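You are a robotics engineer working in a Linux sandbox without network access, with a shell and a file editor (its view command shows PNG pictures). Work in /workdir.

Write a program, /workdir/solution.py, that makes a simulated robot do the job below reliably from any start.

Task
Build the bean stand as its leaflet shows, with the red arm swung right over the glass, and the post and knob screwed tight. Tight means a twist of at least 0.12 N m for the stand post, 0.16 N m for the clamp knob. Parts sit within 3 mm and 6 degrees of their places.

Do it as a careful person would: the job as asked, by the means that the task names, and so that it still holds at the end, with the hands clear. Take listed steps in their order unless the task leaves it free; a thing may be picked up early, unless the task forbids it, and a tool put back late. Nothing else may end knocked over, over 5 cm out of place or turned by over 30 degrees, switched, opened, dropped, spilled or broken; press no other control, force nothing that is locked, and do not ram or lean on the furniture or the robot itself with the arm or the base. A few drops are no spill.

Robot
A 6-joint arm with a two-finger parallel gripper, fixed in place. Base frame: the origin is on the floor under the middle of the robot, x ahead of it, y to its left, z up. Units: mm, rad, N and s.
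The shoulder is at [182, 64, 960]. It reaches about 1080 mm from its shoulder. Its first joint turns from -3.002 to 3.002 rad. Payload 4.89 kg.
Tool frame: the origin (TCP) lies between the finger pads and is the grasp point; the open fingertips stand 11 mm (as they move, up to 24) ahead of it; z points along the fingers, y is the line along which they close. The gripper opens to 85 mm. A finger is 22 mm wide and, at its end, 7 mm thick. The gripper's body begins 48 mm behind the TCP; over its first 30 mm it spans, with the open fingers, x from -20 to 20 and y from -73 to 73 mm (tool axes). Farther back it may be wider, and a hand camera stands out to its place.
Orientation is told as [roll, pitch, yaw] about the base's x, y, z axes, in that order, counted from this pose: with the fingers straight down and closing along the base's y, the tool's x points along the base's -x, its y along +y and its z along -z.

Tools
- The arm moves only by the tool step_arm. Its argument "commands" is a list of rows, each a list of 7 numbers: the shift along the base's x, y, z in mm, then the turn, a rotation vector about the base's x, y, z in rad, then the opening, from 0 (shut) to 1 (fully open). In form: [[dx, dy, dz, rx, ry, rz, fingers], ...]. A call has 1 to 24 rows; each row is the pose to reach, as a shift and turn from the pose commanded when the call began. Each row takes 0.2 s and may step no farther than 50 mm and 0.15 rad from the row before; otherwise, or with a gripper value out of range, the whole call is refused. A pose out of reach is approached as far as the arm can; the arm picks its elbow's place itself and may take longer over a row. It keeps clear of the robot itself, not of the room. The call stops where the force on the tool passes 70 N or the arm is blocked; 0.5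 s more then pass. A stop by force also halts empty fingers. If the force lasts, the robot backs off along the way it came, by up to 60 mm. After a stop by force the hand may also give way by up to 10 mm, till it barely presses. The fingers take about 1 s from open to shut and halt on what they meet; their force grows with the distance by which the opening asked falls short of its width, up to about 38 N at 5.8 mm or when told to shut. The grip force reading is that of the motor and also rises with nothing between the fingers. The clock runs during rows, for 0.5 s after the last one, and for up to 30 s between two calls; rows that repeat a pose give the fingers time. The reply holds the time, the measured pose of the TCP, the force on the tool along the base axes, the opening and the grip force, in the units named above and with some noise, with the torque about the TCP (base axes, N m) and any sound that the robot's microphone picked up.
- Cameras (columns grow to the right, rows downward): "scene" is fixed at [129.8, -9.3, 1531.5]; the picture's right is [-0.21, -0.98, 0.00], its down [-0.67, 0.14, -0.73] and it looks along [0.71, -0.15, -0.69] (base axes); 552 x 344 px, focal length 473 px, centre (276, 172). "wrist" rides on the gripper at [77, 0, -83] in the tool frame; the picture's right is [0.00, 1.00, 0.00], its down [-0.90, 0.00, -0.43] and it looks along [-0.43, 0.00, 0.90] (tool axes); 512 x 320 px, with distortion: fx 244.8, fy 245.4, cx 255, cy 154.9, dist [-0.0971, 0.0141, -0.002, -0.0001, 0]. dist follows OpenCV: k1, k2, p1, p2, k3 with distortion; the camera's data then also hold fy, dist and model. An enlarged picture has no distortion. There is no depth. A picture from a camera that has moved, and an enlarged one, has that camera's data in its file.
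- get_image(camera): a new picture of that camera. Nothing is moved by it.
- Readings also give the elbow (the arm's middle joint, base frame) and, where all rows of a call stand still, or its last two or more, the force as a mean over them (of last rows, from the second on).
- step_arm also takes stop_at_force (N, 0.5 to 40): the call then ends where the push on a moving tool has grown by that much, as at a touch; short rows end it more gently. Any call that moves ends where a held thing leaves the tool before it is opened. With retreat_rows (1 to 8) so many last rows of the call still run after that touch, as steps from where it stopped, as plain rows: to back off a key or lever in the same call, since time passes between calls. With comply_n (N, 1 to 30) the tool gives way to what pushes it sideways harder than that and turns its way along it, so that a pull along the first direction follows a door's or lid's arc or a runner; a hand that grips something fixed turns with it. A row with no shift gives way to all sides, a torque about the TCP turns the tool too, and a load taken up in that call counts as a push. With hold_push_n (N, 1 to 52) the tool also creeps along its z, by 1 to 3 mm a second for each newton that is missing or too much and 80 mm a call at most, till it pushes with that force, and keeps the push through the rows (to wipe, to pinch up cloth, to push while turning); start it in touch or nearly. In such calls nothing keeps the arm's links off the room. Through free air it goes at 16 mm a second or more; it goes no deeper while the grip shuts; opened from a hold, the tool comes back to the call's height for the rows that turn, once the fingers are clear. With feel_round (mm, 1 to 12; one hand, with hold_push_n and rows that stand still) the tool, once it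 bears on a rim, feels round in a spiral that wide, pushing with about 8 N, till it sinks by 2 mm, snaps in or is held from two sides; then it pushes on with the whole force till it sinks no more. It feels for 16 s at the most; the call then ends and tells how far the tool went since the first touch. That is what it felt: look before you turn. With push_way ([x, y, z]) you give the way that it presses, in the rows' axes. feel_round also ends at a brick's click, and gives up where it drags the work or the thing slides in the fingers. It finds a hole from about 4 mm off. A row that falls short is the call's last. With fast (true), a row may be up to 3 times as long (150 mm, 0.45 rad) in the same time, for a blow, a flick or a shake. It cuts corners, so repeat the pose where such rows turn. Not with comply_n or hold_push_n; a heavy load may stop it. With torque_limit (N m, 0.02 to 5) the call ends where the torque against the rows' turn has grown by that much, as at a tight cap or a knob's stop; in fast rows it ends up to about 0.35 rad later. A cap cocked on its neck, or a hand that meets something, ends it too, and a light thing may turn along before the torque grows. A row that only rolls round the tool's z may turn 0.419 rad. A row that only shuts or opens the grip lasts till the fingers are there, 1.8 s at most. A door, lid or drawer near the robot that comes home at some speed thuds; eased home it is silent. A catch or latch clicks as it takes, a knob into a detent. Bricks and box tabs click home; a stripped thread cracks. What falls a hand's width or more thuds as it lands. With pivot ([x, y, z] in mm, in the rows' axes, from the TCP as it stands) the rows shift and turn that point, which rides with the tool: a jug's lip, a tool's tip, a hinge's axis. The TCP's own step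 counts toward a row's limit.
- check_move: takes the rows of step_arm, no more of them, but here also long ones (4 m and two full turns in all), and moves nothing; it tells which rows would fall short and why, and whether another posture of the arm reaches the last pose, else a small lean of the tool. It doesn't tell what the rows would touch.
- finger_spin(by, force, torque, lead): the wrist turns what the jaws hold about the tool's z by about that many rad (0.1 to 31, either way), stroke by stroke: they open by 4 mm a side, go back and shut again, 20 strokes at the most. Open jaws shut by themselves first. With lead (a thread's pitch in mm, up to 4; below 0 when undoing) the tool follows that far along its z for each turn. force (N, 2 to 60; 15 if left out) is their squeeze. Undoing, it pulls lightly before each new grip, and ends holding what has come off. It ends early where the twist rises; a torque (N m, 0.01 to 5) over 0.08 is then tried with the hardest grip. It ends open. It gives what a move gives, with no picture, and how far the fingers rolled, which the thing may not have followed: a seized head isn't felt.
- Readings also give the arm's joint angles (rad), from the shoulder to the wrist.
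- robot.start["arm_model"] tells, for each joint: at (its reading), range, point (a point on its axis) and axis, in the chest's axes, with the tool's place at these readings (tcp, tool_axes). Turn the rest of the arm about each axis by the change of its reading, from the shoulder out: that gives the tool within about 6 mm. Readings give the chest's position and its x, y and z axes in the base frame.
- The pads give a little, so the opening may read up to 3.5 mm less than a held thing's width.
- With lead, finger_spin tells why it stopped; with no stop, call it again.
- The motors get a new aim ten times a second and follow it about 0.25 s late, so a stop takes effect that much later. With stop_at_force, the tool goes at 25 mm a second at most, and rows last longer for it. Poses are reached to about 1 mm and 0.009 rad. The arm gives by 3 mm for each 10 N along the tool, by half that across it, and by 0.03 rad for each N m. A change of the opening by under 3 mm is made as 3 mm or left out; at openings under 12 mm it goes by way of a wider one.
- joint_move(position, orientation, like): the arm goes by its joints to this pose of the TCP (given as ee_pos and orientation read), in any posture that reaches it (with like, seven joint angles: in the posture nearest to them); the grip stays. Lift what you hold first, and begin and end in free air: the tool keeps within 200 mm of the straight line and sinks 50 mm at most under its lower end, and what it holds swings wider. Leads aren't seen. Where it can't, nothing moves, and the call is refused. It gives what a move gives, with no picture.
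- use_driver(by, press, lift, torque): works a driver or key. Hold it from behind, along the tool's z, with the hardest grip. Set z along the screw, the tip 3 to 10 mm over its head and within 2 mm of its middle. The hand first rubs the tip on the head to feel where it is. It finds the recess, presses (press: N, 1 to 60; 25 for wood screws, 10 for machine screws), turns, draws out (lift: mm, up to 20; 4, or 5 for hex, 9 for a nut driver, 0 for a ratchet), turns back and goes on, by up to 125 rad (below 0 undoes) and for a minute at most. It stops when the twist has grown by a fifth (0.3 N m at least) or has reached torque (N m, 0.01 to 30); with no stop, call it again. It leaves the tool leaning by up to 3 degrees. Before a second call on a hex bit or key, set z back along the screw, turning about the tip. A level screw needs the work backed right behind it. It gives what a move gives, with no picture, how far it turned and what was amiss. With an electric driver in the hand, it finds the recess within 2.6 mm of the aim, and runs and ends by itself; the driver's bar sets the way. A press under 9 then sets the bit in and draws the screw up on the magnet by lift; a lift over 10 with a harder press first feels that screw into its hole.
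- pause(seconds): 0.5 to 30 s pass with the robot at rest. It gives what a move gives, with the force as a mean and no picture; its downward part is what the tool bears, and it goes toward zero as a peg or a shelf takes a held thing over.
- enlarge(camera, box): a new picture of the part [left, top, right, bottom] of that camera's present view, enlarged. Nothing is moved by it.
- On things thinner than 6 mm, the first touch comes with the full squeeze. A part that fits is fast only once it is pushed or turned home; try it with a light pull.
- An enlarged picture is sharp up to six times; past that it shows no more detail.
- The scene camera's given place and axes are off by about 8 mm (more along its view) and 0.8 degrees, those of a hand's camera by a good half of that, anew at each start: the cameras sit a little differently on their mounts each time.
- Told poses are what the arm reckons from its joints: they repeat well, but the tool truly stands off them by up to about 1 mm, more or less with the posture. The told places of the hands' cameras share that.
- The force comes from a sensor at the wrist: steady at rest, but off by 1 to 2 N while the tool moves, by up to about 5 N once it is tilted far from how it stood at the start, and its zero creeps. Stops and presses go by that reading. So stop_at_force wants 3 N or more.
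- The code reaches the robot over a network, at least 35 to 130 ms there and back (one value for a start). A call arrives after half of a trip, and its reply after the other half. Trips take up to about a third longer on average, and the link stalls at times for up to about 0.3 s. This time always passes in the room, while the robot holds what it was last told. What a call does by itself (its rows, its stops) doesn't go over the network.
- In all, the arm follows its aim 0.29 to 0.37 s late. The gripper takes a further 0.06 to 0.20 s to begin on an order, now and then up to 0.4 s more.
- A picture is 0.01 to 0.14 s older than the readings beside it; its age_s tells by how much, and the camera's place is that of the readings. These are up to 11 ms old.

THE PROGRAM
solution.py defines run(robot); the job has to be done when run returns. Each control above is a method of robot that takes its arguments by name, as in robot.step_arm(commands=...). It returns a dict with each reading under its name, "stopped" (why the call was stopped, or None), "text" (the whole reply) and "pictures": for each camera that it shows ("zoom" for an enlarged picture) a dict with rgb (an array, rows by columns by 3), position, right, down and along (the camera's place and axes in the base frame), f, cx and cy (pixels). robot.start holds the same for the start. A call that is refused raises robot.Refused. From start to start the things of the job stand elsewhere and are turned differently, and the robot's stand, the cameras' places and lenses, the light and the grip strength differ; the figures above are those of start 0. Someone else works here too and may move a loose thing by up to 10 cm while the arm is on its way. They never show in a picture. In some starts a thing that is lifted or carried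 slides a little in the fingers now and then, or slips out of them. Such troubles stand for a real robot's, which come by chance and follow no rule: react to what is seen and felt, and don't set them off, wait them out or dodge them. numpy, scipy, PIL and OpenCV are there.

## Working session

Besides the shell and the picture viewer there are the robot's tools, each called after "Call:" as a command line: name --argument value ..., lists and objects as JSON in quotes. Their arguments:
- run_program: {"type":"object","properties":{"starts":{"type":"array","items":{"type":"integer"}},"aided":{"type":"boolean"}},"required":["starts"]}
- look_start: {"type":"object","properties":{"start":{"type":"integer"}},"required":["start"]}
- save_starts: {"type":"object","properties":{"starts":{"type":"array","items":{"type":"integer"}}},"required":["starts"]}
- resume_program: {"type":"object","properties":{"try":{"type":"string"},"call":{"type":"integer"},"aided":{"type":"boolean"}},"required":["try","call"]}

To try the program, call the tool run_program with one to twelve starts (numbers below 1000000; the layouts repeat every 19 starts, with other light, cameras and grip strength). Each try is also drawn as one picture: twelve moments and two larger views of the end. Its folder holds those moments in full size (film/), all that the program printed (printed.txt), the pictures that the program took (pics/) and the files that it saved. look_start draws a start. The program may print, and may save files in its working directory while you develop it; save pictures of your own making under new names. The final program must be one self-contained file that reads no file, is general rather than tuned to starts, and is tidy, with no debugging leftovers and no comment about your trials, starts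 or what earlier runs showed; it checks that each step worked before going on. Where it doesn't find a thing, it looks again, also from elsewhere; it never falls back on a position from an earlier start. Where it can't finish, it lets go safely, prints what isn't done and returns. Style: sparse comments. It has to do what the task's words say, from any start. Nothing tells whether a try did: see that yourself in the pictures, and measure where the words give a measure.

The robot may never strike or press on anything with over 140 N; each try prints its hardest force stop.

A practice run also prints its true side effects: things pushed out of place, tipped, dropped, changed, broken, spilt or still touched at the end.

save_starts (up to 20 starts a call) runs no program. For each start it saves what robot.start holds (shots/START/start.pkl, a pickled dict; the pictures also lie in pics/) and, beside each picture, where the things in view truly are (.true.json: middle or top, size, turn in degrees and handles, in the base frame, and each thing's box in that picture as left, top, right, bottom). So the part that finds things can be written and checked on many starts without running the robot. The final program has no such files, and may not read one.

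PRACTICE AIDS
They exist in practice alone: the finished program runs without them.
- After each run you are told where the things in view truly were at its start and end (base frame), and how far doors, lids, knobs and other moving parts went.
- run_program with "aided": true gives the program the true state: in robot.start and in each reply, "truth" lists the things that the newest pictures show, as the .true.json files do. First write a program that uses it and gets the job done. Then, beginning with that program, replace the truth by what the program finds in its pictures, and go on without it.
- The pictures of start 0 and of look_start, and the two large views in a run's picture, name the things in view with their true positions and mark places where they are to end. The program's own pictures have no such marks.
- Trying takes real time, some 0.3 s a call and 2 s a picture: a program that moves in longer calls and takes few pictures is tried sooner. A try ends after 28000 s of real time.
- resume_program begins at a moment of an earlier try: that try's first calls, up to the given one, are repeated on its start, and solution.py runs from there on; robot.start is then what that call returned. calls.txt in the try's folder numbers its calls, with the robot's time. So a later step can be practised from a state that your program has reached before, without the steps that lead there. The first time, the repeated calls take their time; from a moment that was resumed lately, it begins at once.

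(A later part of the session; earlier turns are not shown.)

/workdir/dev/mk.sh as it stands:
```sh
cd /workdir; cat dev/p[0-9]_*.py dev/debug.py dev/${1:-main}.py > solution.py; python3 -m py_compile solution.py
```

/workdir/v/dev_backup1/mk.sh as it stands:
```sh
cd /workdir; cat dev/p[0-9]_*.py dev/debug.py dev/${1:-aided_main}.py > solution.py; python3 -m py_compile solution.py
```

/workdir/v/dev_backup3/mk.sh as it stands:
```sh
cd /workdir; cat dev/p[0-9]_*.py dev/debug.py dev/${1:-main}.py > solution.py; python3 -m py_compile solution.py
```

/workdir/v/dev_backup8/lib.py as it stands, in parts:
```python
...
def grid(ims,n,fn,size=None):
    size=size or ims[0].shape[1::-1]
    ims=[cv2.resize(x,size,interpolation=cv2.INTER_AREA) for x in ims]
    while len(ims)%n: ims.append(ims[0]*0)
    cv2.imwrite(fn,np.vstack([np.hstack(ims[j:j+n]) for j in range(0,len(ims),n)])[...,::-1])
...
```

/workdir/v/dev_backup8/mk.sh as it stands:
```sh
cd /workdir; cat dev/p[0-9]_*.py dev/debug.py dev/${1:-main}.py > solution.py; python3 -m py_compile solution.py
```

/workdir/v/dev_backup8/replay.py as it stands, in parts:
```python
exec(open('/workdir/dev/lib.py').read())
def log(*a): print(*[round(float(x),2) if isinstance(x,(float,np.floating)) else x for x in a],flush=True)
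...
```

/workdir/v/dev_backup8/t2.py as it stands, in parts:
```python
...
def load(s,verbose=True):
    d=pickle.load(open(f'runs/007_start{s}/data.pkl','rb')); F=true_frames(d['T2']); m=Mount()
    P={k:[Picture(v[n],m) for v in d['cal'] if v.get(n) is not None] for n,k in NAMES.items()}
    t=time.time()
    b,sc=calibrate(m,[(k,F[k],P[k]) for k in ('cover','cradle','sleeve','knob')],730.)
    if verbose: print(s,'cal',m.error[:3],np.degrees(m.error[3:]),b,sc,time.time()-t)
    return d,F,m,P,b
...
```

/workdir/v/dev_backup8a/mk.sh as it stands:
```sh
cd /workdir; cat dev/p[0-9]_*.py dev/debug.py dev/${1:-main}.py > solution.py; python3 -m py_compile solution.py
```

View /workdir/v/a.png

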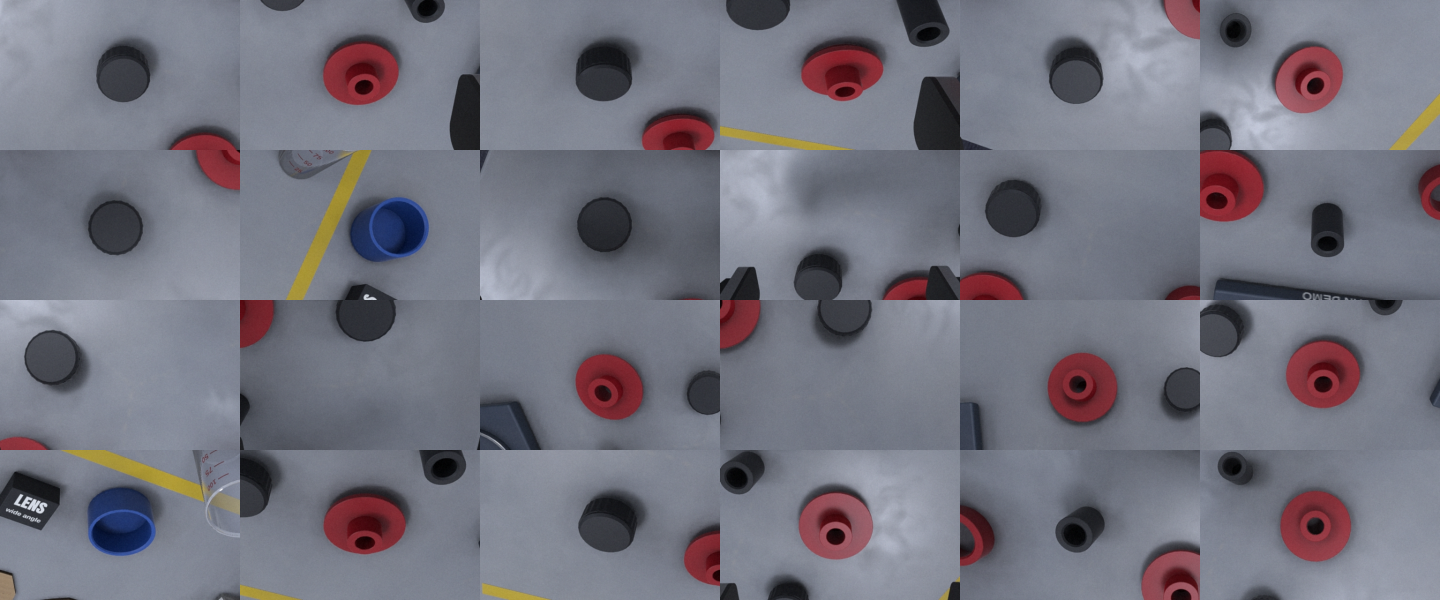

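Call:
run_program --starts '[30013,30014,30015,30016,30017,30018,30019,41234,52347,63451,74569,85673]'

```text
start 30013: the program ran to its end; ended at 1085 s after 513 calls; force stops 0; side effects: none; picture: runs/069_start30013/film.png
truly, at the start (base frame, mm): stand base middle [903.0, 67.0, 741.0], turned -63.0 degrees; glass cradle middle [1070.0, -40.0, 742.0], turned 26.0 degrees; measuring glass middle [920.0, -193.0, 763.0], turned -80.0 degrees; spacer sleeve middle [624.0, 65.0, 745.0], turned -28.0 degrees; swing arm middle [795.0, -4.0, 741.0], turned -52.0 degrees; bean hopper middle [643.0, 173.0, 772.0], turned 52.0 degrees; stopper rod middle [720.0, 140.0, 806.0], turned -45.0 degrees; hopper cover middle [786.0, -119.0, 742.0], turned 149.0 degrees; stand post middle [679.0, 99.0, 800.0], turned -45.0 degrees; clamp knob middle [723.0, -70.0, 741.0], turned -39.0 degrees; yellow bulb adapter middle [463.0, 350.0, 777.0], turned -45.0 degrees; blue bulb middle [524.0, 289.0, 772.0], turned -45.0 degrees; dome night light middle [407.0, 293.0, 773.0], turned -45.0 degrees; red bulb middle [467.0, 233.0, 772.0], turned -45.0 degrees; green bulb adapter middle [585.0, 228.0, 777.0], turned -45.0 degrees; blue bulb adapter middle [528.0, 172.0, 777.0], turned -45.0 degrees
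truly, at the end (base frame, mm): stand base middle [902.0, 67.0, 741.0], turned -63.0 degrees; glass cradle middle [923.0, 28.0, 756.0], turned 98.0 degrees; measuring glass middle [922.0, 27.0, 781.0], turned -66.0 degrees; spacer sleeve middle [877.0, 116.0, 830.0], turned -62.0 degrees; swing arm middle [901.0, 68.0, 854.0], turned -63.0 degrees; bean hopper middle [923.0, 27.0, 868.0], turned 55.0 degrees; stopper rod middle [923.0, 26.0, 900.0], turned -53.0 degrees; hopper cover middle [924.0, 25.0, 917.0], turned 162.0 degrees; stand post middle [877.0, 116.0, 810.0], turned -117.0 degrees; clamp knob middle [877.0, 115.0, 878.0], turned -14.0 degrees; bean stand leaflet middle [1071.0, 200.0, 863.0], turned -46.0 degrees
truly, parts that move: brown mailer left inner wall turns from 90 (shut) to 0 (open) degrees: 0 at the start, 0 to 0 on the way, 0 at the end; brown mailer left lid wing turns from 90 (shut) to 0 (open) degrees: 0 at the start, 0 to 0 on the way, 0 at the end; brown mailer left wall top turns from 90 (shut) to 0 (open) degrees: 0 at the start, 0 to 0 on the way, 0 at the end; brown mailer left outer wall turns from 90 (shut) to 0 (open) degrees: -0 at the start, -0 to -0 on the way, -0 at the end; brown mailer left back ear turns from 90 (shut) to 0 (open) degrees: 0 at the start, 0 to 0 on the way, 0 at the end; brown mailer left front ear turns from 90 (shut) to 0 (open) degrees: -0 at the start, -0 to -0 on the way, -0 at the end
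Trouble: the cradle is not where it was expected.
The bean stand is built.

start 30014: the program ran to its end; ended at 1045 s after 525 calls; force stops 0; side effects: none; picture: runs/069_start30014/film.png
truly, at the start (base frame, mm): stand base middle [975.0, 129.0, 741.0], turned -44.0 degrees; glass cradle middle [1013.0, -176.0, 742.0], turned 145.0 degrees; measuring glass middle [859.0, -59.0, 763.0], turned -6.0 degrees; spacer sleeve middle [924.0, -227.0, 745.0], turned -39.0 degrees; swing arm middle [756.0, 23.0, 741.0], turned -56.0 degrees; bean hopper middle [819.0, 310.0, 772.0], turned 125.0 degrees; stopper rod middle [755.0, 175.0, 806.0], turned -45.0 degrees; hopper cover middle [813.0, 109.0, 742.0], turned -136.0 degrees; stand post middle [714.0, 134.0, 800.0], turned -45.0 degrees; clamp knob middle [590.0, 118.0, 741.0], turned 84.0 degrees
truly, at the end (base frame, mm): stand base middle [974.0, 129.0, 741.0], turned -44.0 degrees; glass cradle middle [1005.0, 97.0, 756.0], turned 176.0 degrees; measuring glass middle [1005.0, 97.0, 781.0], turned 6.0 degrees; spacer sleeve middle [935.0, 167.0, 830.0], turned -13.0 degrees; swing arm middle [973.0, 130.0, 854.0], turned -44.0 degrees; bean hopper middle [1007.0, 96.0, 868.0], turned 110.0 degrees; stopper rod middle [1008.0, 96.0, 900.0], turned -49.0 degrees; hopper cover middle [1007.0, 95.0, 917.0], turned 110.0 degrees; stand post middle [934.0, 167.0, 810.0], turned -65.0 degrees; clamp knob middle [934.0, 167.0, 878.0], turned 92.0 degrees; bean stand leaflet middle [1092.0, 250.0, 863.0], turned -45.0 degrees; green bulb adapter middle [620.0, 264.0, 777.0], turned -45.0 degrees
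truly, parts that move: brown mailer left inner wall turns from 90 (shut) to 0 (open) degrees: 0 at the start, 0 to 0 on the way, 0 at the end; brown mailer left wall top turns from 90 (shut) to 0 (open) degrees: 0 at the start, 0 to 0 on the way, 0 at the end; brown mailer left outer wall turns from 90 (shut) to 0 (open) degrees: -0 at the start, -0 to -0 on the way, -0 at the end; brown mailer left front ear turns from 90 (shut) to 0 (open) degrees: -0 at the start, -0 to -0 on the way, -0 at the end; brown mailer left lid wing turns from 90 (shut) to 0 (open) degrees: 0 at the start, 0 to 0 on the way, 0 at the end; brown mailer left back ear turns from 90 (shut) to 0 (open) degrees: 0 at the start, 0 to 0 on the way, 0 at the end; brown mailer back wall turns from 90 (shut) to 0 (open) degrees: -0 at the start, -0 to -0 on the way, -0 at the end
The bean stand is built.

start 30015: the program ran to its end; ended at 1054 s after 581 calls; force stops 0; side effects: none; picture: runs/069_start30015/film.png
truly, at the start (base frame, mm): stand base middle [855.0, 15.0, 741.0], turned 127.0 degrees; glass cradle middle [1015.0, -108.0, 742.0], turned 118.0 degrees; measuring glass middle [843.0, -251.0, 763.0], turned 23.0 degrees; spacer sleeve middle [681.0, 222.0, 745.0], turned 135.0 degrees; swing arm middle [742.0, -53.0, 741.0], turned -74.0 degrees; bean hopper middle [509.0, 13.0, 772.0], turned -92.0 degrees; stopper rod middle [649.0, 69.0, 806.0], turned -45.0 degrees; hopper cover middle [807.0, -156.0, 742.0], turned 66.0 degrees; stand post middle [608.0, 28.0, 800.0], turned -45.0 degrees; clamp knob middle [628.0, -99.0, 741.0], turned 100.0 degrees
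truly, at the end (base frame, mm): stand base middle [854.0, 14.0, 741.0], turned 127.0 degrees; glass cradle middle [827.0, 50.0, 756.0], turned 96.0 degrees; measuring glass middle [827.0, 50.0, 781.0], turned 44.0 degrees; spacer sleeve middle [887.0, -30.0, 830.0], turned 150.0 degrees; swing arm middle [856.0, 13.0, 854.0], turned 127.0 degrees; bean hopper middle [827.0, 51.0, 868.0], turned -83.0 degrees; stopper rod middle [826.0, 51.0, 900.0], turned -44.0 degrees; hopper cover middle [826.0, 51.0, 917.0], turned 80.0 degrees; stand post middle [887.0, -30.0, 810.0], turned -75.0 degrees; clamp knob middle [887.0, -29.0, 878.0], turned 116.0 degrees; bean stand leaflet middle [950.0, 183.0, 863.0], turned -45.0 degrees; green bulb adapter middle [514.0, 158.0, 777.0], turned -45.0 degrees
truly, parts that move: brown mailer left inner wall turns from 90 (shut) to 0 (open) degrees: 0 at the start, 0 to 0 on the way, 0 at the end; brown mailer left wall top turns from 90 (shut) to 0 (open) degrees: 0 at the start, 0 to 0 on the way, 0 at the end; brown mailer left outer wall turns from 90 (shut) to 0 (open) degrees: -0 at the start, -0 to -0 on the way, -0 at the end; brown mailer left lid wing turns from 90 (shut) to 0 (open) degrees: 0 at the start, 0 to 0 on the way, 0 at the end; brown mailer left back ear turns from 90 (shut) to 0 (open) degrees: 0 at the start, 0 to 0 on the way, 0 at the end; brown mailer left front ear turns from 90 (shut) to 0 (open) degrees: -0 at the start, -0 to -0 on the way, -0 at the end
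The bean stand is built.

start 30016: the program ran to its end; ended at 1052 s after 536 calls; force stops 0; side effects: none; picture: runs/069_start30016/film.png
truly, at the start (base frame, mm): stand base middle [814.0, 57.0, 741.0], turned -47.0 degrees; glass cradle middle [947.0, -45.0, 742.0], turned 128.0 degrees; measuring glass middle [870.0, -224.0, 763.0], turned -77.0 degrees; spacer sleeve middle [824.0, -277.0, 745.0], turned -33.0 degrees; swing arm middle [690.0, -9.0, 741.0], turned -58.0 degrees; bean hopper middle [636.0, 214.0, 772.0], turned -119.0 degrees; stopper rod middle [614.0, 105.0, 806.0], turned -45.0 degrees; hopper cover middle [728.0, -187.0, 742.0], turned 103.0 degrees; stand post middle [573.0, 64.0, 800.0], turned -45.0 degrees; clamp knob middle [609.0, -81.0, 741.0], turned 56.0 degrees
truly, at the end (base frame, mm): stand base middle [814.0, 57.0, 741.0], turned -47.0 degrees; glass cradle middle [845.0, 24.0, 756.0], turned 116.0 degrees; measuring glass middle [846.0, 24.0, 781.0], turned -61.0 degrees; spacer sleeve middle [776.0, 97.0, 830.0], turned -5.0 degrees; swing arm middle [812.0, 58.0, 854.0], turned -47.0 degrees; bean hopper middle [845.0, 23.0, 868.0], turned -116.0 degrees; stopper rod middle [846.0, 22.0, 900.0], turned -50.0 degrees; hopper cover middle [846.0, 21.0, 917.0], turned 121.0 degrees; stand post middle [776.0, 97.0, 810.0], turned -60.0 degrees; clamp knob middle [776.0, 97.0, 878.0], turned 77.0 degrees; bean stand leaflet middle [950.0, 179.0, 863.0], turned -45.0 degrees
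truly, parts that move: brown mailer left inner wall turns from 90 (shut) to 0 (open) degrees: 0 at the start, 0 to 0 on the way, 0 at the end; brown mailer left wall top turns from 90 (shut) to 0 (open) degrees: 0 at the start, 0 to 0 on the way, 0 at the end; brown mailer left outer wall turns from 90 (shut) to 0 (open) degrees: -0 at the start, -0 to -0 on the way, -0 at the end; brown mailer left front ear turns from 90 (shut) to 0 (open) degrees: -0 at the start, -0 to -0 on the way, -0 at the end; brown mailer left lid wing turns from 90 (shut) to 0 (open) degrees: 0 at the start, 0 to 0 on the way, 0 at the end; brown mailer left back ear turns from 90 (shut) to 0 (open) degrees: 0 at the start, 0 to 0 on the way, 0 at the end; brown mailer lid turns from 90 (shut) to 0 (open) degrees: -0 at the start, -0 to -0 on the way, -0 at the end; brown mailer back wall turns from 90 (shut) to 0 (open) degrees: -0 at the start, -0 to -0 on the way, -0 at the end
Trouble: the part slipped out of the fingers.
The bean stand is built.

start 30017: the program ran to its end; ended at 1130 s after 639 calls; force stops 0; side effects: none; picture: runs/069_start30017/film.png
truly, at the start (base frame, mm): stand base middle [836.0, 93.0, 741.0], turned -30.0 degrees; glass cradle middle [1069.0, -98.0, 742.0], turned 62.0 degrees; measuring glass middle [916.0, -82.0, 763.0], turned 118.0 degrees; spacer sleeve middle [739.0, 265.0, 745.0], turned -166.0 degrees; swing arm middle [790.0, -107.0, 741.0], turned -42.0 degrees; bean hopper middle [626.0, -60.0, 772.0], turned 81.0 degrees; stopper rod middle [649.0, 140.0, 806.0], turned -45.0 degrees; hopper cover middle [533.0, 43.0, 742.0], turned 68.0 degrees; stand post middle [608.0, 99.0, 800.0], turned -45.0 degrees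; clamp knob middle [725.0, -141.0, 741.0], turned -29.0 degrees; green bulb adapter middle [514.0, 228.0, 777.0], turned -45.0 degrees; blue bulb adapter middle [458.0, 172.0, 777.0], turned -45.0 degrees; blue bulb middle [453.0, 289.0, 772.0], turned -45.0 degrees; red bulb middle [397.0, 233.0, 772.0], turned -45.0 degrees; dome night light middle [336.0, 293.0, 773.0], turned -45.0 degrees; yellow bulb adapter middle [392.0, 350.0, 777.0], turned -45.0 degrees
truly, at the end (base frame, mm): stand base middle [836.0, 93.0, 741.0], turned -29.0 degrees; glass cradle middle [875.0, 71.0, 756.0], turned 149.0 degrees; measuring glass middle [875.0, 71.0, 781.0], turned 127.0 degrees; spacer sleeve middle [788.0, 120.0, 830.0], turned 129.0 degrees; swing arm middle [834.0, 94.0, 854.0], turned -30.0 degrees; bean hopper middle [874.0, 70.0, 868.0], turned 96.0 degrees; stopper rod middle [875.0, 69.0, 900.0], turned -67.0 degrees; hopper cover middle [875.0, 69.0, 917.0], turned 59.0 degrees; stand post middle [788.0, 120.0, 810.0], turned -60.0 degrees; clamp knob middle [788.0, 120.0, 878.0], turned -6.0 degrees; bean stand leaflet middle [985.0, 215.0, 863.0], turned -45.0 degrees
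truly, parts that move: brown mailer left inner wall turns from 90 (shut) to 0 (open) degrees: 0 at the start, 0 to 0 on the way, 0 at the end; brown mailer left wall top turns from 90 (shut) to 0 (open) degrees: 0 at the start, 0 to 0 on the way, 0 at the end; brown mailer left outer wall turns from 90 (shut) to 0 (open) degrees: -0 at the start, -0 to -0 on the way, -0 at the end; brown mailer left back ear turns from 90 (shut) to 0 (open) degrees: 0 at the start, 0 to 0 on the way, 0 at the end; brown mailer left lid wing turns from 90 (shut) to 0 (open) degrees: 0 at the start, 0 to 0 on the way, 0 at the end
The bean stand is built.

start 30018: the program ran to its end; ended at 1812 s after 787 calls; force stops 10, the hardest at 116 N; side effects: none; picture: runs/069_start30018/film.png
truly, at the start (base frame, mm): stand base middle [760.0, 37.0, 741.0], turned -48.0 degrees; glass cradle middle [943.0, -64.0, 742.0], turned -149.0 degrees; measuring glass middle [883.0, -228.0, 763.0], turned 134.0 degrees; spacer sleeve middle [514.0, -15.0, 745.0], turned 120.0 degrees; swing arm middle [699.0, -78.0, 741.0], turned -36.0 degrees; bean hopper middle [665.0, 230.0, 772.0], turned 138.0 degrees; stopper rod middle [614.0, 105.0, 806.0], turned -45.0 degrees; hopper cover middle [818.0, -160.0, 742.0], turned -112.0 degrees; stand post middle [573.0, 64.0, 800.0], turned -45.0 degrees; clamp knob middle [797.0, -257.0, 741.0], turned 51.0 degrees; blue bulb adapter middle [422.0, 136.0, 777.0], turned -45.0 degrees; green bulb adapter middle [479.0, 193.0, 777.0], turned -45.0 degrees; red bulb middle [361.0, 197.0, 772.0], turned -45.0 degrees; blue bulb middle [418.0, 254.0, 772.0], turned -45.0 degrees; dome night light middle [301.0, 258.0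, 773.0], turned -45.0 degrees; yellow bulb adapter middle [357.0, 315.0, 777.0], turned -45.0 degrees
truly, at the end (base frame, mm): stand base middle [760.0, 37.0, 741.0], turned -48.0 degrees; glass cradle middle [790.0, 4.0, 756.0], turned -147.0 degrees; measuring glass middle [790.0, 5.0, 781.0], turned 149.0 degrees; spacer sleeve middle [439.0, 42.0, 745.0], turned 121.0 degrees; swing arm middle [699.0, -78.0, 741.0], turned -36.0 degrees; bean hopper middle [665.0, 230.0, 772.0], turned 138.0 degrees; stopper rod middle [614.0, 105.0, 806.0], turned -45.0 degrees; hopper cover middle [818.0, -160.0, 742.0], turned -112.0 degrees; stand post middle [723.0, 79.0, 810.0], turned -72.0 degrees; clamp knob middle [797.0, -257.0, 741.0], turned 51.0 degrees; lens box middle [945.0, -239.0, 739.0], turned 44.0 degrees; fuse box middle [919.0, -311.0, 739.0], turned 39.0 degrees; brown mailer left inner wall middle [981.0, -336.0, 731.0], turned to 0.0 degrees (shut 90.0, open 0.0); brown mailer left wall top middle [1004.0, -359.0, 731.0], turned to 0.0 degrees (shut 90.0, open 0.0); brown mailer left outer wall middle [1027.0, -383.0, 731.0], turned to -0.0 degrees (shut 90.0, open 0.0); brown mailer left back ear middle [1093.0, -328.0, 731.0], turned to 0.0 degrees (shut 90.0, open 0.0)
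truly, parts that move: brown mailer left inner wall turns from 90 (shut) to 0 (open) degrees: 0 at the start, 0 to 0 on the way, 0 at the end; brown mailer left wall top turns from 90 (shut) to 0 (open) degrees: 0 at the start, 0 to 0 on the way, 0 at the end; brown mailer left outer wall turns from 90 (shut) to 0 (open) degrees: -0 at the start, -0 to -0 on the way, -0 at the end; brown mailer left lid wing turns from 90 (shut) to 0 (open) degrees: 0 at the start, 0 to 0 on the way, 0 at the end; brown mailer left back ear turns from 90 (shut) to 0 (open) degrees: 0 at the start, 0 to 0 on the way, 0 at the end; brown mailer left front ear turns from 90 (shut) to 0 (open) degrees: -0 at the start, -0 to -0 on the way, -0 at the end
Trouble: the sleeve is not where it was expected.
Trouble: the arm was stopped on its way.
Trouble: the arm was stopped on its way.
Trouble: the arm was stopped on its way.
Trouble: the arm was stopped on its way.
Trouble: the arm was stopped on its way.
Trouble: the fingers met something on the way down to the sleeve.
Stopped: the fingers met something on the way down to the sleeve. Not done: fitting the sleeve, fitting the arm, fitting the knob, clamping the arm over the glass, fitting the hopper, fitting the rod, checking the hopper's place, fitting the cover, the last check.

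start 30019: the program ran to its end; ended at 959 s after 461 calls; force stops 0; side effects: none; picture: runs/069_start30019/film.png
truly, at the start (base frame, mm): stand base middle [772.0, 174.0, 741.0], turned -50.0 degrees; glass cradle middle [967.0, -45.0, 742.0], turned -66.0 degrees; measuring glass middle [844.0, -8.0, 763.0], turned -57.0 degrees; spacer sleeve middle [792.0, -58.0, 745.0], turned -141.0 degrees; swing arm middle [647.0, 89.0, 741.0], turned 113.0 degrees; bean hopper middle [645.0, 338.0, 772.0], turned -102.0 degrees; stopper rod middle [578.0, 211.0, 806.0], turned -45.0 degrees; hopper cover middle [711.0, -116.0, 742.0], turned 44.0 degrees; stand post middle [537.0, 170.0, 800.0], turned -45.0 degrees; clamp knob middle [578.0, 19.0, 741.0], turned -128.0 degrees; green bulb adapter middle [443.0, 299.0, 777.0], turned -45.0 degrees; blue bulb adapter middle [387.0, 243.0, 777.0], turned -45.0 degrees; blue bulb middle [383.0, 360.0, 772.0], turned -45.0 degrees; red bulb middle [326.0, 303.0, 772.0], turned -45.0 degrees; yellow bulb adapter middle [322.0, 421.0, 777.0], turned -45.0 degrees; dome night light middle [265.0, 364.0, 773.0], turned -45.0 degrees
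truly, at the end (base frame, mm): stand base middle [772.0, 174.0, 741.0], turned -50.0 degrees; glass cradle middle [801.0, 141.0, 756.0], turned -10.0 degrees; measuring glass middle [801.0, 141.0, 781.0], turned -47.0 degrees; spacer sleeve middle [737.0, 216.0, 830.0], turned -121.0 degrees; swing arm middle [771.0, 175.0, 854.0], turned -50.0 degrees; bean hopper middle [801.0, 140.0, 868.0], turned -122.0 degrees; stopper rod middle [801.0, 139.0, 900.0], turned -54.0 degrees; hopper cover middle [801.0, 138.0, 917.0], turned 67.0 degrees; stand post middle [736.0, 216.0, 810.0], turned -57.0 degrees; clamp knob middle [737.0, 216.0, 878.0], turned -100.0 degrees; bean stand leaflet middle [921.0, 281.0, 863.0], turned -45.0 degrees
truly, parts that move: brown mailer left inner wall turns from 90 (shut) to 0 (open) degrees: 0 at the start, 0 to 0 on the way, 0 at the end; brown mailer left wall top turns from 90 (shut) to 0 (open) degrees: 0 at the start, 0 to 0 on the way, 0 at the end; brown mailer left outer wall turns from 90 (shut) to 0 (open) degrees: -0 at the start, -0 to -0 on the way, -0 at the end; brown mailer left front ear turns from 90 (shut) to 0 (open) degrees: -0 at the start, -0 to -0 on the way, -0 at the end; brown mailer left back ear turns from 90 (shut) to 0 (open) degrees: 0 at the start, 0 to 0 on the way, 0 at the end; brown mailer left lid wing turns from 90 (shut) to 0 (open) degrees: 0 at the start, 0 to 0 on the way, 0 at the end
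The bean stand is built.

start 41234: the program ran to its end; ended at 952 s after 488 calls; force stops 0; side effects: none; picture: runs/069_start41234/film.png
truly, at the start (base frame, mm): stand base middle [791.0, 67.0, 741.0], turned -38.0 degrees; glass cradle middle [999.0, -140.0, 742.0], turned 173.0 degrees; measuring glass middle [951.0, -38.0, 763.0], turned -58.0 degrees; spacer sleeve middle [734.0, -44.0, 745.0], turned -5.0 degrees; swing arm middle [626.0, 12.0, 741.0], turned -59.0 degrees; bean hopper middle [506.0, 15.0, 772.0], turned 123.0 degrees; stopper rod middle [578.0, 140.0, 806.0], turned -45.0 degrees; hopper cover middle [783.0, -104.0, 742.0], turned 111.0 degrees; stand post middle [537.0, 99.0, 800.0], turned -45.0 degrees; clamp knob middle [687.0, -127.0, 741.0], turned -26.0 degrees; blue bulb adapter middle [387.0, 172.0, 777.0], turned -45.0 degrees; green bulb adapter middle [443.0, 228.0, 777.0], turned -45.0 degrees; red bulb middle [326.0, 233.0, 772.0], turned -45.0 degrees; blue bulb middle [383.0, 289.0, 772.0], turned -45.0 degrees
truly, at the end (base frame, mm): stand base middle [790.0, 67.0, 741.0], turned -38.0 degrees; glass cradle middle [826.0, 39.0, 756.0], turned 115.0 degrees; measuring glass middle [826.0, 38.0, 781.0], turned -77.0 degrees; spacer sleeve middle [747.0, 101.0, 830.0], turned 72.0 degrees; swing arm middle [789.0, 67.0, 854.0], turned -39.0 degrees; bean hopper middle [825.0, 38.0, 868.0], turned 131.0 degrees; stopper rod middle [825.0, 37.0, 900.0], turned -53.0 degrees; hopper cover middle [825.0, 37.0, 917.0], turned 122.0 degrees; stand post middle [747.0, 101.0, 810.0], turned -73.0 degrees; clamp knob middle [747.0, 101.0, 878.0], turned -8.0 degrees; bean stand leaflet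 middle [898.0, 228.0, 863.0], turned -45.0 degrees; lens box middle [951.0, -209.0, 739.0], turned 43.0 degrees
truly, parts that move: brown mailer left back ear turns from 90 (shut) to 0 (open) degrees: 0 at the start, 0 to 0 on the way, 0 at the end; brown mailer left lid wing turns from 90 (shut) to 0 (open) degrees: 0 at the start, 0 to 0 on the way, 0 at the end; brown mailer left inner wall turns from 90 (shut) to 0 (open) degrees: 0 at the start, 0 to 0 on the way, 0 at the end; brown mailer left wall top turns from 90 (shut) to 0 (open) degrees: 0 at the start, 0 to 0 on the way, 0 at the end; brown mailer left outer wall turns from 90 (shut) to 0 (open) degrees: -0 at the start, -0 to -0 on the way, -0 at the end; brown mailer left front ear turns from 90 (shut) to 0 (open) degrees: -0 at the start, -0 to -0 on the way, -0 at the end; brown mailer lid turns from 90 (shut) to 0 (open) degrees: -0 at the start, -0 to -0 on the way, -0 at the end
The bean stand is built.

start 52347: the program ran to its end; ended at 1008 s after 514 calls; force stops 0; side effects: none; picture: runs/069_start52347/film.png
truly, at the start (base frame, mm): stand base middle [869.0, -2.0, 741.0], turned -50.0 degrees; glass cradle middle [999.0, -150.0, 742.0], turned -169.0 degrees; measuring glass middle [842.0, -130.0, 763.0], turned 124.0 degrees; spacer sleeve middle [724.0, 14.0, 745.0], turned -174.0 degrees; swing arm middle [683.0, -67.0, 741.0], turned -45.0 degrees; bean hopper middle [666.0, 215.0, 772.0], turned -55.0 degrees; stopper rod middle [649.0, 69.0, 806.0], turned -45.0 degrees; hopper cover middle [877.0, -272.0, 742.0], turned 2.0 degrees; stand post middle [608.0, 28.0, 800.0], turned -45.0 degrees; clamp knob middle [725.0, -210.0, 741.0],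 turned 147.0 degrees; green bulb adapter middle [514.0, 158.0, 777.0], turned -45.0 degrees; blue bulb middle [453.0, 218.0, 772.0], turned -45.0 degrees; blue bulb adapter middle [457.0, 101.0, 777.0], turned -45.0 degrees; red bulb middle [397.0, 162.0, 772.0], turned -45.0 degrees; yellow bulb adapter middle [392.0, 279.0, 777.0], turned -45.0 degrees; dome night light middle [336.0, 223.0, 773.0], turned -45.0 degrees
truly, at the end (base frame, mm): stand base middle [869.0, -2.0, 741.0], turned -49.0 degrees; glass cradle middle [898.0, -37.0, 756.0], turned -104.0 degrees; measuring glass middle [897.0, -37.0, 781.0], turned 133.0 degrees; spacer sleeve middle [833.0, 39.0, 830.0], turned 21.0 degrees; swing arm middle [867.0, -1.0, 854.0], turned -50.0 degrees; bean hopper middle [898.0, -38.0, 868.0], turned -46.0 degrees; stopper rod middle [898.0, -39.0, 900.0], turned -50.0 degrees; hopper cover middle [898.0, -39.0, 917.0], turned 32.0 degrees; stand post middle [833.0, 40.0, 810.0], turned -69.0 degrees; clamp knob middle [833.0, 40.0, 878.0], turned 165.0 degrees; bean stand leaflet middle [959.0, 162.0, 863.0], turned -45.0 degrees; lens box middle [1022.0, -279.0, 739.0], turned 43.0 degrees
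truly, parts that move: brown mailer left inner wall turns from 90 (shut) to 0 (open) degrees: 0 at the start, 0 to 0 on the way, 0 at the end; brown mailer left wall top turns from 90 (shut) to 0 (open) degrees: 0 at the start, 0 to 0 on the way, 0 at the end; brown mailer left back ear turns from 90 (shut) to 0 (open) degrees: 0 at the start, 0 to 0 on the way, 0 at the end; brown mailer left outer wall turns from 90 (shut) to 0 (open) degrees: -0 at the start, -0 to -0 on the way, -0 at the end; brown mailer left lid wing turns from 90 (shut) to 0 (open) degrees: 0 at the start, 0 to 0 on the way, 0 at the end; brown mailer left front ear turns from 90 (shut) to 0 (open) degrees: -0 at the start, -0 to -0 on the way, -0 at the end
The bean stand is built.

start 63451: the program ran to its end; ended at 989 s after 495 calls; force stops 0; side effects: none; picture: runs/069_start63451/film.png
truly, at the start (base frame, mm): stand base middle [911.0, -59.0, 741.0], turned -46.0 degrees; glass cradle middle [997.0, -252.0, 742.0], turned -117.0 degrees; measuring glass middle [897.0, -190.0, 763.0], turned 51.0 degrees; spacer sleeve middle [891.0, -276.0, 745.0], turned 66.0 degrees; swing arm middle [776.0, -111.0, 741.0], turned -58.0 degrees; bean hopper middle [610.0, -60.0, 772.0], turned -106.0 degrees; stopper rod middle [684.0, 34.0, 806.0], turned -45.0 degrees; hopper cover middle [786.0, -289.0, 742.0], turned -111.0 degrees; stand post middle [643.0, -7.0, 800.0], turned -45.0 degrees; clamp knob middle [703.0, -154.0, 741.0], turned -168.0 degrees
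truly, at the end (base frame, mm): stand base middle [911.0, -59.0, 741.0], turned -46.0 degrees; glass cradle middle [943.0, -91.0, 756.0], turned -64.0 degrees; measuring glass middle [943.0, -91.0, 781.0], turned 58.0 degrees; spacer sleeve middle [873.0, -20.0, 830.0], turned 80.0 degrees; swing arm middle [910.0, -58.0, 854.0], turned -46.0 degrees; bean hopper middle [943.0, -92.0, 868.0], turned -100.0 degrees; stopper rod middle [943.0, -92.0, 900.0], turned -51.0 degrees; hopper cover middle [943.0, -92.0, 917.0], turned -90.0 degrees; stand post middle [873.0, -20.0, 810.0], turned -109.0 degrees; clamp knob middle [873.0, -20.0, 878.0], turned -150.0 degrees; bean stand leaflet middle [1009.0, 103.0, 863.0], turned -49.0 degrees; lens box middle [1057.0, -315.0, 739.0], turned 43.0 degrees
truly, parts that move: brown mailer left inner wall turns from 90 (shut) to 0 (open) degrees: 0 at the start, 0 to 0 on the way, 0 at the end; brown mailer left wall top turns from 90 (shut) to 0 (open) degrees: 0 at the start, 0 to 0 on the way, 0 at the end; brown mailer left back ear turns from 90 (shut) to 0 (open) degrees: 0 at the start, 0 to 0 on the way, 0 at the end; brown mailer left outer wall turns from 90 (shut) to 0 (open) degrees: -0 at the start, -0 to -0 on the way, -0 at the end; brown mailer left front ear turns from 90 (shut) to 0 (open) degrees: -0 at the start, -0 to -0 on the way, -0 at the end
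The bean stand is built.

start 74569: the program ran to its end; ended at 970 s after 486 calls; force stops 0; side effects: none; picture: runs/069_start74569/film.png
truly, at the start (base frame, mm): stand base middle [975.0, 129.0, 741.0], turned -44.0 degrees; glass cradle middle [1013.0, -176.0, 742.0], turned 145.0 degrees; measuring glass middle [859.0, -59.0, 763.0], turned -6.0 degrees; spacer sleeve middle [924.0, -227.0, 745.0], turned -39.0 degrees; swing arm middle [756.0, 23.0, 741.0], turned -56.0 degrees; bean hopper middle [819.0, 310.0, 772.0], turned 125.0 degrees; stopper rod middle [755.0, 175.0, 806.0], turned -45.0 degrees; hopper cover middle [813.0, 109.0, 742.0], turned -136.0 degrees; stand post middle [714.0, 134.0, 800.0], turned -45.0 degrees; clamp knob middle [590.0, 118.0, 741.0], turned 84.0 degrees
truly, at the end (base frame, mm): stand base middle [975.0, 129.0, 741.0], turned -44.0 degrees; glass cradle middle [1007.0, 97.0, 756.0], turned 151.0 degrees; measuring glass middle [1007.0, 96.0, 781.0], turned 6.0 degrees; spacer sleeve middle [935.0, 167.0, 830.0], turned -15.0 degrees; swing arm middle [974.0, 131.0, 854.0], turned -43.0 degrees; bean hopper middle [1008.0, 98.0, 868.0], turned 117.0 degrees; stopper rod middle [1008.0, 97.0, 900.0], turned -51.0 degrees; hopper cover middle [1009.0, 96.0, 916.0], turned 111.0 degrees; stand post middle [935.0, 167.0, 810.0], turned -65.0 degrees; clamp knob middle [935.0, 167.0, 878.0], turned 141.0 degrees; bean stand leaflet middle [1092.0, 250.0, 863.0], turned -45.0 degrees; green bulb adapter middle [620.0, 264.0, 777.0], turned -45.0 degrees
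truly, parts that move: brown mailer left inner wall turns from 90 (shut) to 0 (open) degrees: 0 at the start, 0 to 0 on the way, 0 at the end; brown mailer left back ear turns from 90 (shut) to 0 (open) degrees: 0 at the start, 0 to 0 on the way, 0 at the end; brown mailer left wall top turns from 90 (shut) to 0 (open) degrees: 0 at the start, 0 to 0 on the way, 0 at the end; brown mailer left outer wall turns from 90 (shut) to 0 (open) degrees: -0 at the start, -0 to -0 on the way, -0 at the end; brown mailer left front ear turns from 90 (shut) to 0 (open) degrees: -0 at the start, -0 to -0 on the way, -0 at the end; brown mailer left lid wing turns from 90 (shut) to 0 (open) degrees: 0 at the start, 0 to 0 on the way, 0 at the end
The bean stand is built.

start 85673: the program ran to its end; ended at 1086 s after 544 calls; force stops 0; side effects: none; picture: runs/069_start85673/film.png
truly, at the start (base frame, mm): stand base middle [869.0, -2.0, 741.0], turned -50.0 degrees; glass cradle middle [999.0, -150.0, 742.0], turned -169.0 degrees; measuring glass middle [842.0, -130.0, 763.0], turned 124.0 degrees; spacer sleeve middle [724.0, 14.0, 745.0], turned -174.0 degrees; swing arm middle [683.0, -67.0, 741.0], turned -45.0 degrees; bean hopper middle [666.0, 215.0, 772.0], turned -55.0 degrees; stopper rod middle [649.0, 69.0, 806.0], turned -45.0 degrees; hopper cover middle [877.0, -272.0, 742.0], turned 2.0 degrees; stand post middle [608.0, 28.0, 800.0], turned -45.0 degrees; clamp knob middle [725.0, -210.0, 741.0], turned 147.0 degrees; lamp strip leaflet middle [621.0, 508.0, 863.0], turned -45.0 degrees; yellow bulb adapter middle [392.0, 279.0, 777.0], turned -45.0 degrees; blue bulb middle [453.0, 218.0, 772.0], turned -45.0 degrees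; dome night light middle [336.0, 223.0, 773.0], turned -45.0 degrees; green bulb adapter middle [514.0, 158.0, 777.0], turned -45.0 degrees; red bulb middle [397.0, 162.0, 772.0], turned -45.0 degrees
truly, at the end (base frame, mm): stand base middle [869.0, -2.0, 741.0], turned -49.0 degrees; glass cradle middle [899.0, -37.0, 756.0], turned -104.0 degrees; measuring glass middle [899.0, -37.0, 781.0], turned 132.0 degrees; spacer sleeve middle [833.0, 40.0, 830.0], turned 26.0 degrees; swing arm middle [867.0, -1.0, 854.0], turned -51.0 degrees; bean hopper middle [897.0, -37.0, 868.0], turned -45.0 degrees; stopper rod middle [898.0, -38.0, 900.0], turned -50.0 degrees; hopper cover middle [898.0, -37.0, 917.0], turned 6.0 degrees; stand post middle [833.0, 40.0, 810.0], turned -70.0 degrees; clamp knob middle [833.0, 40.0, 878.0], turned 172.0 degrees; bean stand leaflet middle [959.0, 162.0, 863.0], turned -45.0 degrees; lens box middle [1022.0, -279.0, 739.0], turned 43.0 degrees
truly, parts that move: brown mailer left inner wall turns from 90 (shut) to 0 (open) degrees: 0 at the start, 0 to 0 on the way, 0 at the end; brown mailer left back ear turns from 90 (shut) to 0 (open) degrees: 0 at the start, 0 to 0 on the way, 0 at the end; brown mailer left wall top turns from 90 (shut) to 0 (open) degrees: 0 at the start, 0 to 0 on the way, 0 at the end; brown mailer left outer wall turns from 90 (shut) to 0 (open) degrees: -0 at the start, -0 to -0 on the way, -0 at the end; brown mailer left lid wing turns from 90 (shut) to 0 (open) degrees: 0 at the start, 0 to 0 on the way, 0 at the end; brown mailer left front ear turns from 90 (shut) to 0 (open) degrees: -0 at the start, -0 to -0 on the way, -0 at the end
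Trouble: the cover is not where it was expected.
The bean stand is built.
```

```bash
cd /workdir; ls runs/069_start30018/ runs/069_start30018/film; grep -n -i "stop\|force" runs/069_start30018/calls.txt | grep -v stop_at_force | cut -c1-260 | head -14; sed -n '330,333p' runs/069_start30018/calls.txt | cut -c1-300; python3 -c "
import pickle;d=pickle.load(open('shots/17/start.pkl','rb'));print(d['chest position'],d['arm_model']['point'][:2])"
```

```text
runs/069_start30018/:
calls.txt
film
film.png
pics
printed.txt
solution.py

runs/069_start30018/film:
00_0s.png
01_35s.png
02_89s.png
03_159s.png
04_258s.png
05_426s.png
06_545s.png
07_763s.png
08_1088s.png
09_1427s.png
10_1606s.png
11_1812s.png
330 693.3 s enlarge
331 703.0 s step_arm
332 703.1 s enlarge
333 706.8 s step_arm
[0.1, 0.1, 959.9] [[60.0, 0.0, 0.0], [96.6, 133.1, 0.0]]
```

View /workdir/runs/069_start30018/film.png

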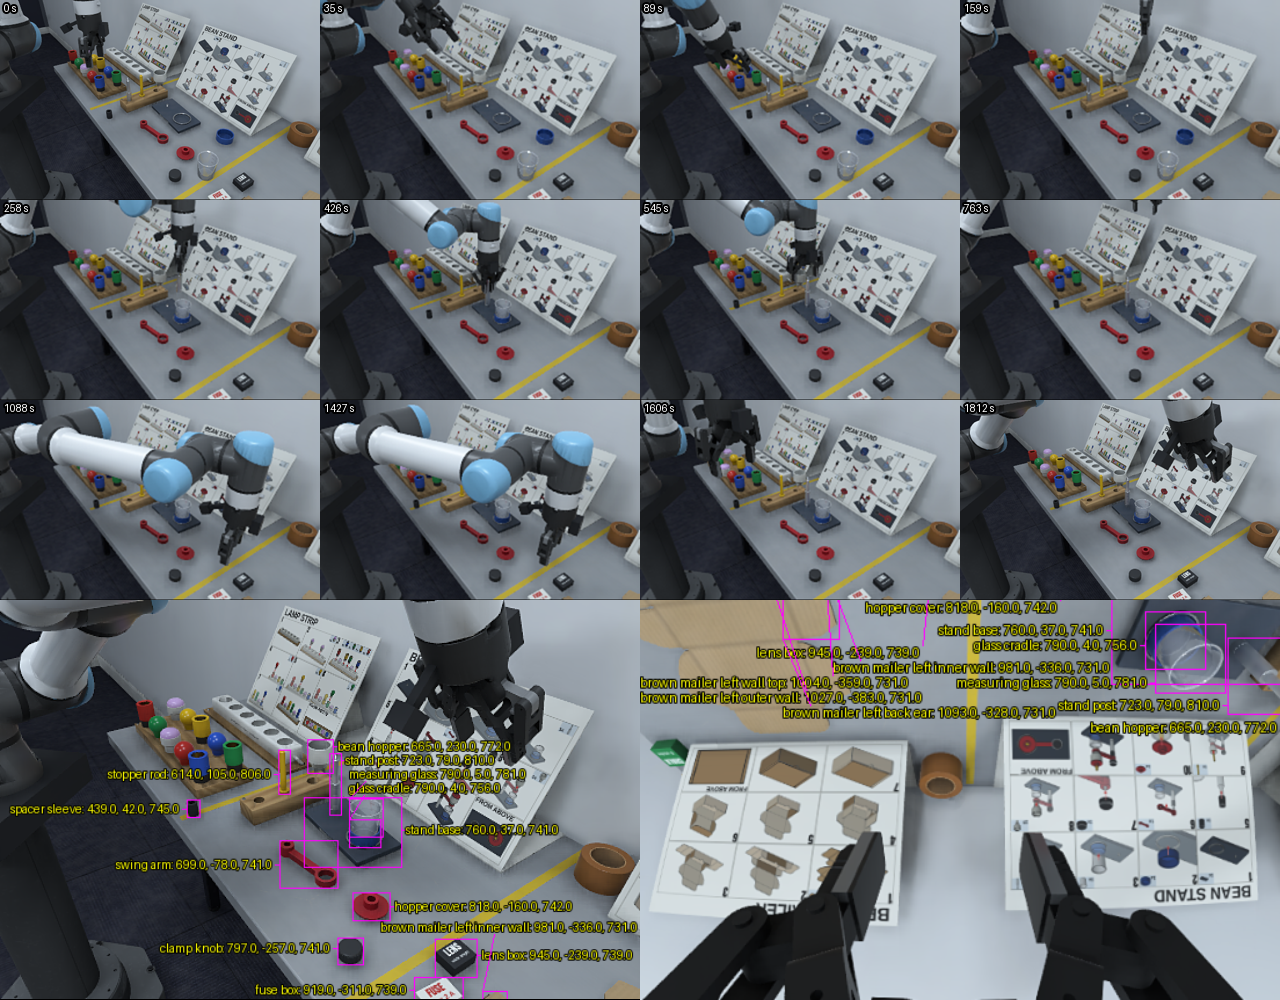

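```bash
cd /workdir; sh dev/mk.sh
```

```text
(no output)
```

Call:
run_program --starts '[30018]' --aided true

```text
start 30018: the program ran to its end; ended at 976 s after 502 calls; force stops 0; side effects: none; picture: runs/070_start30018/film.png
truly, at the start (base frame, mm): stand base middle [760.0, 37.0, 741.0], turned -48.0 degrees; glass cradle middle [943.0, -64.0, 742.0], turned -149.0 degrees; measuring glass middle [883.0, -228.0, 763.0], turned 134.0 degrees; spacer sleeve middle [514.0, -15.0, 745.0], turned 120.0 degrees; swing arm middle [699.0, -78.0, 741.0], turned -36.0 degrees; bean hopper middle [665.0, 230.0, 772.0], turned 138.0 degrees; stopper rod middle [614.0, 105.0, 806.0], turned -45.0 degrees; hopper cover middle [818.0, -160.0, 742.0], turned -112.0 degrees; stand post middle [573.0, 64.0, 800.0], turned -45.0 degrees; clamp knob middle [797.0, -257.0, 741.0], turned 51.0 degrees; blue bulb adapter middle [422.0, 136.0, 777.0], turned -45.0 degrees; green bulb adapter middle [479.0, 193.0, 777.0], turned -45.0 degrees; red bulb middle [361.0, 197.0, 772.0], turned -45.0 degrees; blue bulb middle [418.0, 254.0, 772.0], turned -45.0 degrees; dome night light middle [301.0, 258.0, 773.0], turned -45.0 degrees; yellow bulb adapter middle [357.0, 315.0, 777.0], turned -45.0 degrees
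truly, at the end (base frame, mm): stand base middle [759.0, 38.0, 741.0], turned -48.0 degrees; glass cradle middle [790.0, 4.0, 756.0], turned -147.0 degrees; measuring glass middle [790.0, 5.0, 781.0], turned 149.0 degrees; spacer sleeve middle [723.0, 79.0, 830.0], turned 97.0 degrees; swing arm middle [758.0, 39.0, 854.0], turned -48.0 degrees; bean hopper middle [790.0, 4.0, 868.0], turned 118.0 degrees; stopper rod middle [791.0, 4.0, 900.0], turned -52.0 degrees; hopper cover middle [792.0, 3.0, 917.0], turned -101.0 degrees; stand post middle [723.0, 79.0, 810.0], turned -72.0 degrees; clamp knob middle [723.0, 79.0, 878.0], turned 77.0 degrees; bean stand leaflet middle [950.0, 179.0, 863.0], turned -45.0 degrees
truly, parts that move: brown mailer left inner wall turns from 90 (shut) to 0 (open) degrees: 0 at the start, 0 to 0 on the way, 0 at the end; brown mailer left wall top turns from 90 (shut) to 0 (open) degrees: 0 at the start, 0 to 0 on the way, 0 at the end; brown mailer left outer wall turns from 90 (shut) to 0 (open) degrees: -0 at the start, -0 to -0 on the way, -0 at the end; brown mailer left lid wing turns from 90 (shut) to 0 (open) degrees: 0 at the start, 0 to 0 on the way, 0 at the end; brown mailer left back ear turns from 90 (shut) to 0 (open) degrees: 0 at the start, 0 to 0 on the way, 0 at the end; brown mailer left front ear turns from 90 (shut) to 0 (open) degrees: -0 at the start, -0 to -0 on the way, -0 at the end
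The bean stand is built.
```

```bash
cd /workdir; python3 - <<'EOF'
exec(open('/workdir/dev/lib.py').read())
fs=sorted(glob.glob('/workdir/runs/069_start30018/pics/*_zoom.json'))
print(len(fs), json.load(open(fs[0])).keys())
ims=[]
for f in fs[33:]:
    d=json.load(open(f)); p=np.array(d['position']); a=np.array(d['along'])
    ims.append(cv2.putText(cv2.resize(cv2.imread(f[:-4]+'png')[...,::-1],(200,125)).copy(),os.path.basename(f)[:3]+' '+str(p.round().astype(int)),(2,12),0,0.4,(255,255,0)))
grid(ims[:40],8,'/workdir/v/a.png',(200,125)); print(len(ims))
EOF
awk '$1>=236 && $1<=262' runs/069_start30018/calls.txt | tr '\n' ';'; echo; tail -22 dev/resume_main.py
```

```text
106 dict_keys(['position', 'right', 'down', 'along', 'f', 'cx', 'cy', 'age_s'])
73
236 464.2 s step_arm;237 464.4 s get_image;238 466.1 s step_arm;239 466.1 s get_image;240 467.9 s step_arm;241 468.0 s get_image;242 470.1 s step_arm;243 470.3 s get_image;244 472.0 s step_arm;245 472.1 s get_image;246 473.8 s step_arm;247 473.9 s get_image;248 475.8 s step_arm;249 475.9 s get_image;250 477.6 s step_arm;251 477.7 s get_image;252 479.4 s step_arm;253 479.7 s get_image;254 481.4 s step_arm;255 481.5 s get_image;256 502.4 s step_arm;257 502.5 s get_image;258 504.2 s step_arm;259 504.3 s get_image;260 506.0 s step_arm;261 506.1 s get_image;262 508.2 s step_arm;
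    robot = Spy(robot)
    try:
        robot.start['pictures']['wrist'] = robot.get_image(camera='wrist')['pictures']['wrist']
        d, first = (pickle.load(open(f'/workdir/runs/{RUN}/{f}.pkl', 'rb')) for f in (PK, 'survey2'))
        job = Job(robot)
        job.mount.error, job.bench, job.white, job.fixtures = d['error'], d['bench'], d['white'], d['fixtures']
        job.frames = {n: Frame(*f) for n, f in d['frames'].items()}
        job.done = list(d['done'])
        job.first_views = [Picture(p, job.mount, hand_blocks(85)) for r in first['rows'][:2] for p in r]
        places = np.array([f[0][:2] for f in first['frames'].values()])
        spots = combinations(*(np.arange(low, high, 20) for low, high in zip(places.min(0), places.max(0))), job.bench)
        job.free_spots = spots[Delaunay(places).find_simplex(spots[:, :2]) >= 0]
        name = [n for n in SEATS if n not in job.done][0]
        job.frames[name] = upright([*job.hand.pose[:2], job.bench])
        _S[0] = 10
        job.recover(name, Dropped())
        job.persist(name, partial(job.fit, name))
        print('fitted', name)
        job.withdraw()
    except Exception as e:
        log(traceback.format_exc()); print('FAILED', repr(e))
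RUN, PK = '046_start75', 'again10'
```

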